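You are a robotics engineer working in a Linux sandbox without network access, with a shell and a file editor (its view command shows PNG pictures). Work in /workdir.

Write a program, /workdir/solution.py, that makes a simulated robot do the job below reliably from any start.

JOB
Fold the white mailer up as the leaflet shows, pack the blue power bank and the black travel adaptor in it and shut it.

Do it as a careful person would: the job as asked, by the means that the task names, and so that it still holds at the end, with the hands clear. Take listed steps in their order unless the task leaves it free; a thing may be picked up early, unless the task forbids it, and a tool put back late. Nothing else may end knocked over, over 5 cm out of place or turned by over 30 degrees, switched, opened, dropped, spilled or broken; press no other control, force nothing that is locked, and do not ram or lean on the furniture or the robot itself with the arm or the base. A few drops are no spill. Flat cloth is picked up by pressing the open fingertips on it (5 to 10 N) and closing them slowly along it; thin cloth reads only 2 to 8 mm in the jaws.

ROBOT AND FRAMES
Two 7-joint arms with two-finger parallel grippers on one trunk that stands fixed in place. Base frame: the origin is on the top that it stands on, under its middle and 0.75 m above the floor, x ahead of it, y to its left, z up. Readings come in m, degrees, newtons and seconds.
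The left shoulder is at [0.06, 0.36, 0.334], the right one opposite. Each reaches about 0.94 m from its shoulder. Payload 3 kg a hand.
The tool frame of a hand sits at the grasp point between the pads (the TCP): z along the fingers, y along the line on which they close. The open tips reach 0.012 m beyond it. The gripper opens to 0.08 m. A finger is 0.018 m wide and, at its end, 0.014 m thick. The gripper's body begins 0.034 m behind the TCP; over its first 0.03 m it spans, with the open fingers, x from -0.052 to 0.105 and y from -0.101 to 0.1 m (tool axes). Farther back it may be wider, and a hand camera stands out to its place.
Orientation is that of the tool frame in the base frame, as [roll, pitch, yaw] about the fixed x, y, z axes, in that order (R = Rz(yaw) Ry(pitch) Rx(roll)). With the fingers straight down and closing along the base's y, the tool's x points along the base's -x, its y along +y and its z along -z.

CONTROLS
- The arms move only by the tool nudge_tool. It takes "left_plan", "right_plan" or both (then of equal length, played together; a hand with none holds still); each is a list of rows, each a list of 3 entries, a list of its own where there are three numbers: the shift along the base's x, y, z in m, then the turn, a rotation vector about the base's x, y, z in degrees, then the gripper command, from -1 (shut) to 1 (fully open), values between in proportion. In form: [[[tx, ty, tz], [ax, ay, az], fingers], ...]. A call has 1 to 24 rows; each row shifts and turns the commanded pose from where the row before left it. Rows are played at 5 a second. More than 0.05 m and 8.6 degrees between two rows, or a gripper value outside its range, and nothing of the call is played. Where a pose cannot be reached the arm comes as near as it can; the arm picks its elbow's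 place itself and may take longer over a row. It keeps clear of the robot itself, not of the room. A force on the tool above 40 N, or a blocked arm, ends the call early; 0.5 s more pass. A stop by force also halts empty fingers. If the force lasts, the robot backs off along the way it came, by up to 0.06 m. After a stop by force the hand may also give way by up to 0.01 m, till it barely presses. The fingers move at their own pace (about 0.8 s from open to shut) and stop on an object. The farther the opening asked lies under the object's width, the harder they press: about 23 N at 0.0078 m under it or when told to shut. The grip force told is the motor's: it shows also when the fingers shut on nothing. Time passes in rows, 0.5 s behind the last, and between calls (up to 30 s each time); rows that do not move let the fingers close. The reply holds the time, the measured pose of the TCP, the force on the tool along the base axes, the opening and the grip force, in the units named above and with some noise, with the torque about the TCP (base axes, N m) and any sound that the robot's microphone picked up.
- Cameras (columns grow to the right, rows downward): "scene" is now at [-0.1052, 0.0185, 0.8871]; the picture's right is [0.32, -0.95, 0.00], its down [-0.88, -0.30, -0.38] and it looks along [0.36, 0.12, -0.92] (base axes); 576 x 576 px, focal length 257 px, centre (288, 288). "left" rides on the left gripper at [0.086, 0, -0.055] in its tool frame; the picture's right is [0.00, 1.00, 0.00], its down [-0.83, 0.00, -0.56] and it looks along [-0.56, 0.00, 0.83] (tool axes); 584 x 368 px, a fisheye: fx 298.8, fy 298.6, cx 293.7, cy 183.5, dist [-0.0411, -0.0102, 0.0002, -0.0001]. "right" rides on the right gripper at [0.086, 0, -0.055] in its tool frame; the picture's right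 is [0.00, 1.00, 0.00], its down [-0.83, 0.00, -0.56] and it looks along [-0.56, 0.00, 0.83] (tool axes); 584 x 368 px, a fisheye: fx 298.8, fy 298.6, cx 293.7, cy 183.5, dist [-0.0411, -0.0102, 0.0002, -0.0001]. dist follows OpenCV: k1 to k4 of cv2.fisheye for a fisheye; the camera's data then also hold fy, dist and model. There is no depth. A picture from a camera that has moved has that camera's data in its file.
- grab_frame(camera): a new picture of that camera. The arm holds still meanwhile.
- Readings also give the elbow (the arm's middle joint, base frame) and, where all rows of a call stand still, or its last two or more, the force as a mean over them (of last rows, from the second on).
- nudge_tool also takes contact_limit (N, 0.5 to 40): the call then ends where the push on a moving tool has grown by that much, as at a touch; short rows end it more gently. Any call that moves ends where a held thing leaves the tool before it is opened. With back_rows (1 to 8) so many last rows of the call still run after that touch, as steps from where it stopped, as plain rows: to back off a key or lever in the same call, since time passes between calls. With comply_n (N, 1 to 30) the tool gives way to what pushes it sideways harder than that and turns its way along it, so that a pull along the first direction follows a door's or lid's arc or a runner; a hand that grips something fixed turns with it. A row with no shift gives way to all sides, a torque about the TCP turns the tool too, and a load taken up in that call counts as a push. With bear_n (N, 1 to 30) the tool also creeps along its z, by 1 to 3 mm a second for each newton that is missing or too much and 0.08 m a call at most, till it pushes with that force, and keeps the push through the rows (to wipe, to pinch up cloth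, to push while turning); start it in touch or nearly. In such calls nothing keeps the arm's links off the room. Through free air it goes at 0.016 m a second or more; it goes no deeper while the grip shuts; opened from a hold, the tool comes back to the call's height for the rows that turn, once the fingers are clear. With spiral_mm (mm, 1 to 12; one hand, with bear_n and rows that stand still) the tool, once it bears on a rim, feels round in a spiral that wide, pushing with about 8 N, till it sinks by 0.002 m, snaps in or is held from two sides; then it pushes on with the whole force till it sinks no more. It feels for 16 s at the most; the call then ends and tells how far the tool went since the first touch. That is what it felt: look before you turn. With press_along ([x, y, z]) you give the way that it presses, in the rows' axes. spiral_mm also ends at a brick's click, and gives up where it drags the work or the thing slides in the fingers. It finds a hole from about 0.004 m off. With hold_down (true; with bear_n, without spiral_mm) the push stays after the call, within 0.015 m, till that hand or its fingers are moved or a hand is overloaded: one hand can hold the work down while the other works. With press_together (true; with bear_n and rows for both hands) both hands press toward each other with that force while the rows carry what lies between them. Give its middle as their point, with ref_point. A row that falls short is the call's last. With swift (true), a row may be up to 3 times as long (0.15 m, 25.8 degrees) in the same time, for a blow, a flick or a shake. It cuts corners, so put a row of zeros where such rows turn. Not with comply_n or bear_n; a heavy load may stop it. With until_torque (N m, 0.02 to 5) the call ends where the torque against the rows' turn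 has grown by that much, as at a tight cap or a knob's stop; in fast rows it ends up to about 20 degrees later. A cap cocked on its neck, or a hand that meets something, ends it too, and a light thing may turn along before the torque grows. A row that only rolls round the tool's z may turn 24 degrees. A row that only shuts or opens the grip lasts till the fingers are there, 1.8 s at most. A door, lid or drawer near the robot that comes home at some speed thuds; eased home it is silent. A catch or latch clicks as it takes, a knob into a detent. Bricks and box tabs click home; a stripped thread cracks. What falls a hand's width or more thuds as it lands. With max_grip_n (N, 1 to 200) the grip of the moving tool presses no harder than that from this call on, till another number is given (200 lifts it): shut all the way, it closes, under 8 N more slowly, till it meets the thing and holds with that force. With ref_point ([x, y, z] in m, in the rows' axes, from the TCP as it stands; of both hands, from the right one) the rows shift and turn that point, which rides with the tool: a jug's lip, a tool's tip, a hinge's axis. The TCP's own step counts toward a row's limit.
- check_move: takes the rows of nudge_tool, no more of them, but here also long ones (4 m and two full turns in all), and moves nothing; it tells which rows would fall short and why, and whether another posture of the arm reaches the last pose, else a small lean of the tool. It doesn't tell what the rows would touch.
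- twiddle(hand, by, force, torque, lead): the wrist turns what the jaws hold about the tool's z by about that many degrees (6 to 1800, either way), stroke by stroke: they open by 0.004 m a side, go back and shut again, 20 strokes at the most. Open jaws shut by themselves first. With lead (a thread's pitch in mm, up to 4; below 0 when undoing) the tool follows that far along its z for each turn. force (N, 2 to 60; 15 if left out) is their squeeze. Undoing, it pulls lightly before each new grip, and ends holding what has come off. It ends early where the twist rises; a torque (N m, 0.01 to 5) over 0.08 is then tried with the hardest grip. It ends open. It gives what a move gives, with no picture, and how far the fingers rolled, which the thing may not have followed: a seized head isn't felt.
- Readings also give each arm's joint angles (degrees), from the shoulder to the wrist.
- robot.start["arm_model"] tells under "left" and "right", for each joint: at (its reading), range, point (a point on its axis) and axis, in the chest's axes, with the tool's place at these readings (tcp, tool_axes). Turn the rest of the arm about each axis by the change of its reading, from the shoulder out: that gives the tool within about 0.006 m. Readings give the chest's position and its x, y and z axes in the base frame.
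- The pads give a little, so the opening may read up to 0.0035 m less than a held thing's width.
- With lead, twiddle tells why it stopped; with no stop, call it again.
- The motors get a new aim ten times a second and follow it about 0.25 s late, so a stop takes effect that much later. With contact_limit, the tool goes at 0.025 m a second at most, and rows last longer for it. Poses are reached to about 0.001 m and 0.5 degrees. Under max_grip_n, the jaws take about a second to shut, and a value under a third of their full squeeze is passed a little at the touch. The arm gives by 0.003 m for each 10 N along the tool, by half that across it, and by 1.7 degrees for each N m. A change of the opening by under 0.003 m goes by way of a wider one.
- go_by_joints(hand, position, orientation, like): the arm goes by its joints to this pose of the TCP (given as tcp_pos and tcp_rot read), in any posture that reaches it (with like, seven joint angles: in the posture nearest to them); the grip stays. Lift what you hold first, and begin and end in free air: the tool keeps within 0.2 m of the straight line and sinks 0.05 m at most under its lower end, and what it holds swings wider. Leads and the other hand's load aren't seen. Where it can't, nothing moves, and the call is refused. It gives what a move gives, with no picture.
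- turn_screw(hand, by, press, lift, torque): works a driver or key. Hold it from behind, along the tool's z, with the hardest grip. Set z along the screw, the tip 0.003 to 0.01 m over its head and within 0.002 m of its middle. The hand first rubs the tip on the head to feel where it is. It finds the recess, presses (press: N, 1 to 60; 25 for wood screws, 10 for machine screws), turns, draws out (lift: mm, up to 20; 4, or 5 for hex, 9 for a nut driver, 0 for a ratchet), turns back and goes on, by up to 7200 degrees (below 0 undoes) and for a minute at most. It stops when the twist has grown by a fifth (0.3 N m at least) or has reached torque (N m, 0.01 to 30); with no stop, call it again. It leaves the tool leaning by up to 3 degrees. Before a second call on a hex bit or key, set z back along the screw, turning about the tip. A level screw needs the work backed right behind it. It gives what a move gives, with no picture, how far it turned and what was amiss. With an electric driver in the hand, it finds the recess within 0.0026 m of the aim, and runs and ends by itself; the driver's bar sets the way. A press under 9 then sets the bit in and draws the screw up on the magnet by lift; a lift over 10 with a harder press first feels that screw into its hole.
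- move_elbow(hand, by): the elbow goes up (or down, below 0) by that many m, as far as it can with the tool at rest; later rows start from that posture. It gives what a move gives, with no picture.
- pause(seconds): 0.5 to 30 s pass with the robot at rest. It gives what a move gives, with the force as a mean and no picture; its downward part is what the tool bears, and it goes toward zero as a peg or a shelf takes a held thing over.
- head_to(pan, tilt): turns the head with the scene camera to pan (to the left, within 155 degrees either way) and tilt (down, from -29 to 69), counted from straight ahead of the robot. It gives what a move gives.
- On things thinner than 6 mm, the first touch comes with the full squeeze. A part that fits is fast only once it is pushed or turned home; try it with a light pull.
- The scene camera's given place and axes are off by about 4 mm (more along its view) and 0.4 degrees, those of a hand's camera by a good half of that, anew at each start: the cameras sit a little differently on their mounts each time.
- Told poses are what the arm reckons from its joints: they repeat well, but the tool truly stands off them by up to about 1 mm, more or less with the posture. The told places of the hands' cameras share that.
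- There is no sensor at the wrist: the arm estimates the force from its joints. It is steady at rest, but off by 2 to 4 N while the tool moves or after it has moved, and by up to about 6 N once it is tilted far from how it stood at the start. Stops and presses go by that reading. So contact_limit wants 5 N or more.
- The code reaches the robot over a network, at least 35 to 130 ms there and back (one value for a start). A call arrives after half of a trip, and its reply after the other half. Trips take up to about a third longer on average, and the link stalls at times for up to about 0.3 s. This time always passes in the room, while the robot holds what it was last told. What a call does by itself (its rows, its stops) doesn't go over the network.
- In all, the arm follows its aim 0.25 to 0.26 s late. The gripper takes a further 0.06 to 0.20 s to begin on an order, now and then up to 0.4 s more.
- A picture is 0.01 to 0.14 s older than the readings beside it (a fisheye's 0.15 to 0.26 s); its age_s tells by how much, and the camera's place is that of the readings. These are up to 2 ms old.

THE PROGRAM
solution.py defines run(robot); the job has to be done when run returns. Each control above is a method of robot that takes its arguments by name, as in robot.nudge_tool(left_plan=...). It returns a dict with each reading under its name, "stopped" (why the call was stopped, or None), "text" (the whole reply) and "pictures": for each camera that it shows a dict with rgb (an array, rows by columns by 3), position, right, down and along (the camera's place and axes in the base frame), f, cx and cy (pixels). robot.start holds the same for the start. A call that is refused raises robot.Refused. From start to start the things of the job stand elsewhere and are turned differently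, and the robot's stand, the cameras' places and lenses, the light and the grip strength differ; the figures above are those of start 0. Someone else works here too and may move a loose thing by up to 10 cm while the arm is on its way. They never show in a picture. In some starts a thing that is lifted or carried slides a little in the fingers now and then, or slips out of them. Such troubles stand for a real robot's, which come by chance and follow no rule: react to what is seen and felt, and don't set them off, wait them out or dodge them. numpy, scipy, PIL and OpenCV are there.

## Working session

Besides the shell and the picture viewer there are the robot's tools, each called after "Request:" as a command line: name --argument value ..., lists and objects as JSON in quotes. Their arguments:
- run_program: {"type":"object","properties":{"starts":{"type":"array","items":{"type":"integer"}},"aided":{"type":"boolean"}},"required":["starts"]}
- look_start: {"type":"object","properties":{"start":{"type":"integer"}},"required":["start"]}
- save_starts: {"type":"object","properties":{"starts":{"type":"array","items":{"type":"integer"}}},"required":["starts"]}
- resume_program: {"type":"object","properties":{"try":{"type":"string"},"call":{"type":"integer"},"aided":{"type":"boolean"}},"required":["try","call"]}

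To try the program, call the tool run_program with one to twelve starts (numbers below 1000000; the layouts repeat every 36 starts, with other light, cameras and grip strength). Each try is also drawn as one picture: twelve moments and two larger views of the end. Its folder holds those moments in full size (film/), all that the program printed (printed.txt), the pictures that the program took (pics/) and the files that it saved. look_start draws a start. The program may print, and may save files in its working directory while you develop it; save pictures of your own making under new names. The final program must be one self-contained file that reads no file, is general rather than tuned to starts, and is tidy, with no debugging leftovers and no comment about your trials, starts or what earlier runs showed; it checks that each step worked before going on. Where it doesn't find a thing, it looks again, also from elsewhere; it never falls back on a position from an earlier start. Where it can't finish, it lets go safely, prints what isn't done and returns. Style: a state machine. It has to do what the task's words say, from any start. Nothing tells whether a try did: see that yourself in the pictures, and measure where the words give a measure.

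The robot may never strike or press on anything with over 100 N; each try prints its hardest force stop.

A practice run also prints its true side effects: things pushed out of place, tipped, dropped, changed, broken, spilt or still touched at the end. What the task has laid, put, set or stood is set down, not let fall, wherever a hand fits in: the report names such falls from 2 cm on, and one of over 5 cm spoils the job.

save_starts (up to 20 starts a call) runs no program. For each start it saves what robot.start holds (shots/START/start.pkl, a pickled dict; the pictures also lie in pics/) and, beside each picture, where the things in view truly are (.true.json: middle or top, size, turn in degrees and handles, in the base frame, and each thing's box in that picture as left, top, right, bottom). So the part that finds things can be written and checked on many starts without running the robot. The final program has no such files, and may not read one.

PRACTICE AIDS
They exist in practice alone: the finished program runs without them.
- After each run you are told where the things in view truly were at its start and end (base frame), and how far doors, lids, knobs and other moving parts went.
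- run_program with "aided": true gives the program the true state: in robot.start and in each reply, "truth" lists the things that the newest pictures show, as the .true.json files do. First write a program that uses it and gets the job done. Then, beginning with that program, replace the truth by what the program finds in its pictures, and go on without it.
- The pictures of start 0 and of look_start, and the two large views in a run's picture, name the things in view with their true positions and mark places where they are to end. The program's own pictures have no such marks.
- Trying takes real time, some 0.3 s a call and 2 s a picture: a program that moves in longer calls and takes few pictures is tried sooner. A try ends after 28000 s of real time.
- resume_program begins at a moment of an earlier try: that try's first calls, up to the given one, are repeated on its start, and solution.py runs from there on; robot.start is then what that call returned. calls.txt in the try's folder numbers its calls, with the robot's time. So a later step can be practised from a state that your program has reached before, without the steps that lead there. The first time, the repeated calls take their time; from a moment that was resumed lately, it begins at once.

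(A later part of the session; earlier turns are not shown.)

View /workdir/runs/089_start224/film.png

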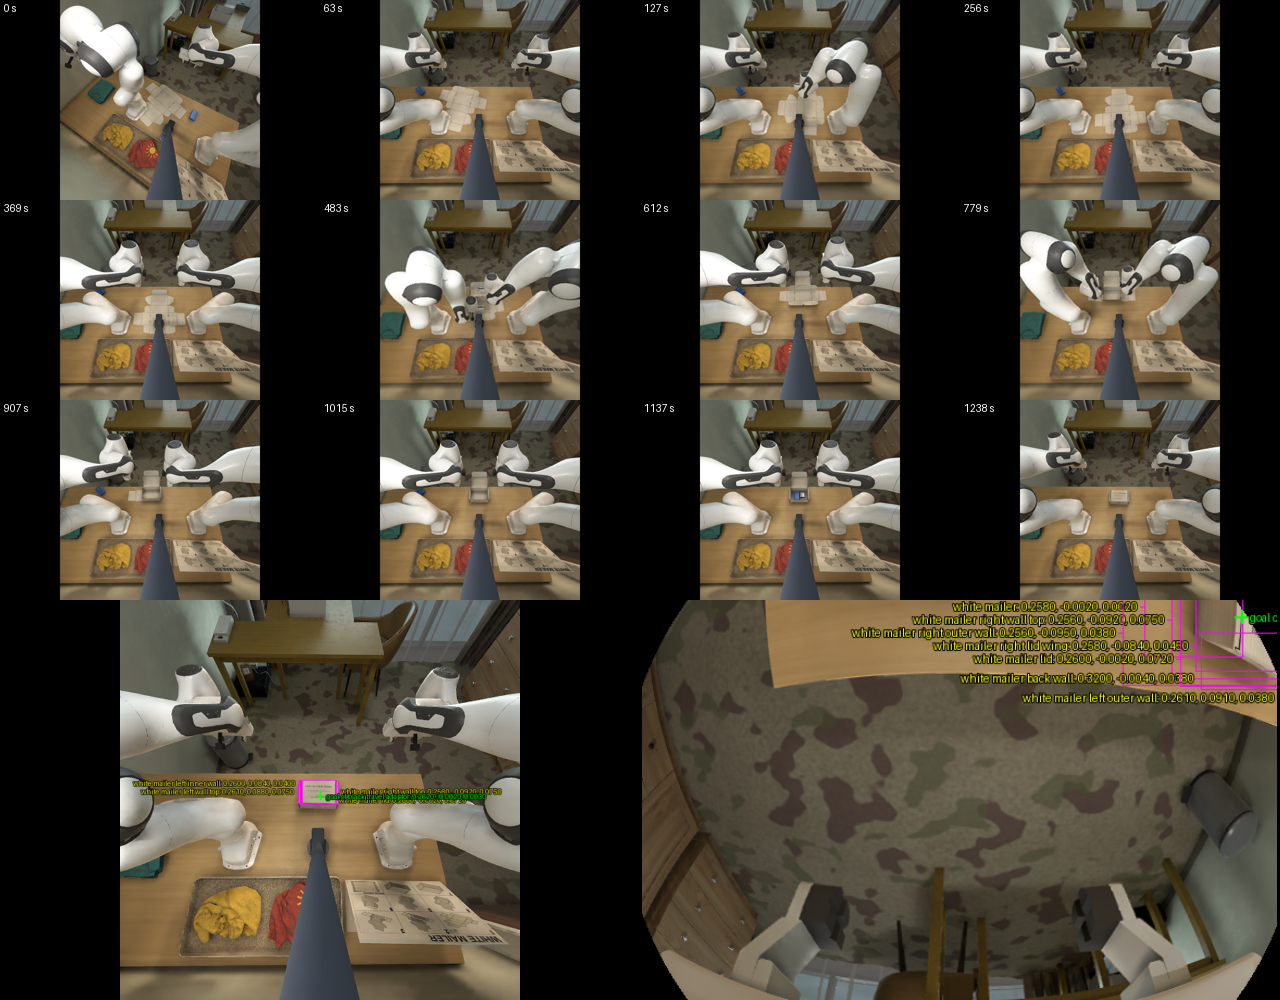

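```bash
cd /workdir && for d in runs/089_*; do echo "== $d"; cut -c1-200 $d/printed.txt; cmp -s $d/solution.py solution.py || echo DIFFERENT; done
```

```text
== runs/089_start217
Done.
== runs/089_start220
Done.
== runs/089_start224
Done.
== runs/089_start227
While making room: the hand met something next to the blue power bank.
While making room: the blue power bank lies elsewhere now.
Done.
== runs/089_start229
While folding the back wall: a move was stopped or fell short.
While packing the power bank and the adaptor: the black travel adaptor is not where it was.
Done.
== runs/089_start233
While packing the power bank and the adaptor: the fingers did not get the blue power bank.
While packing the power bank and the adaptor: the blue power bank is not where it was.
Done.
== runs/089_start236
Done.
== runs/089_start240
Done.
== runs/089_start241
While packing the power bank and the adaptor: the hand met something next to the blue power bank.
Done.
== runs/089_start246
While packing the power bank and the adaptor: the black travel adaptor slipped out of the fingers.
While packing the power bank and the adaptor: the black travel adaptor slipped out of the fingers.
Done.
== runs/089_start251
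While folding the back wall: a move was stopped or fell short.
Done.
== runs/089_start253
While making room: the blue power bank is not where it was.
While packing the power bank and the adaptor: the hand met something next to the black travel adaptor.
Done.
```

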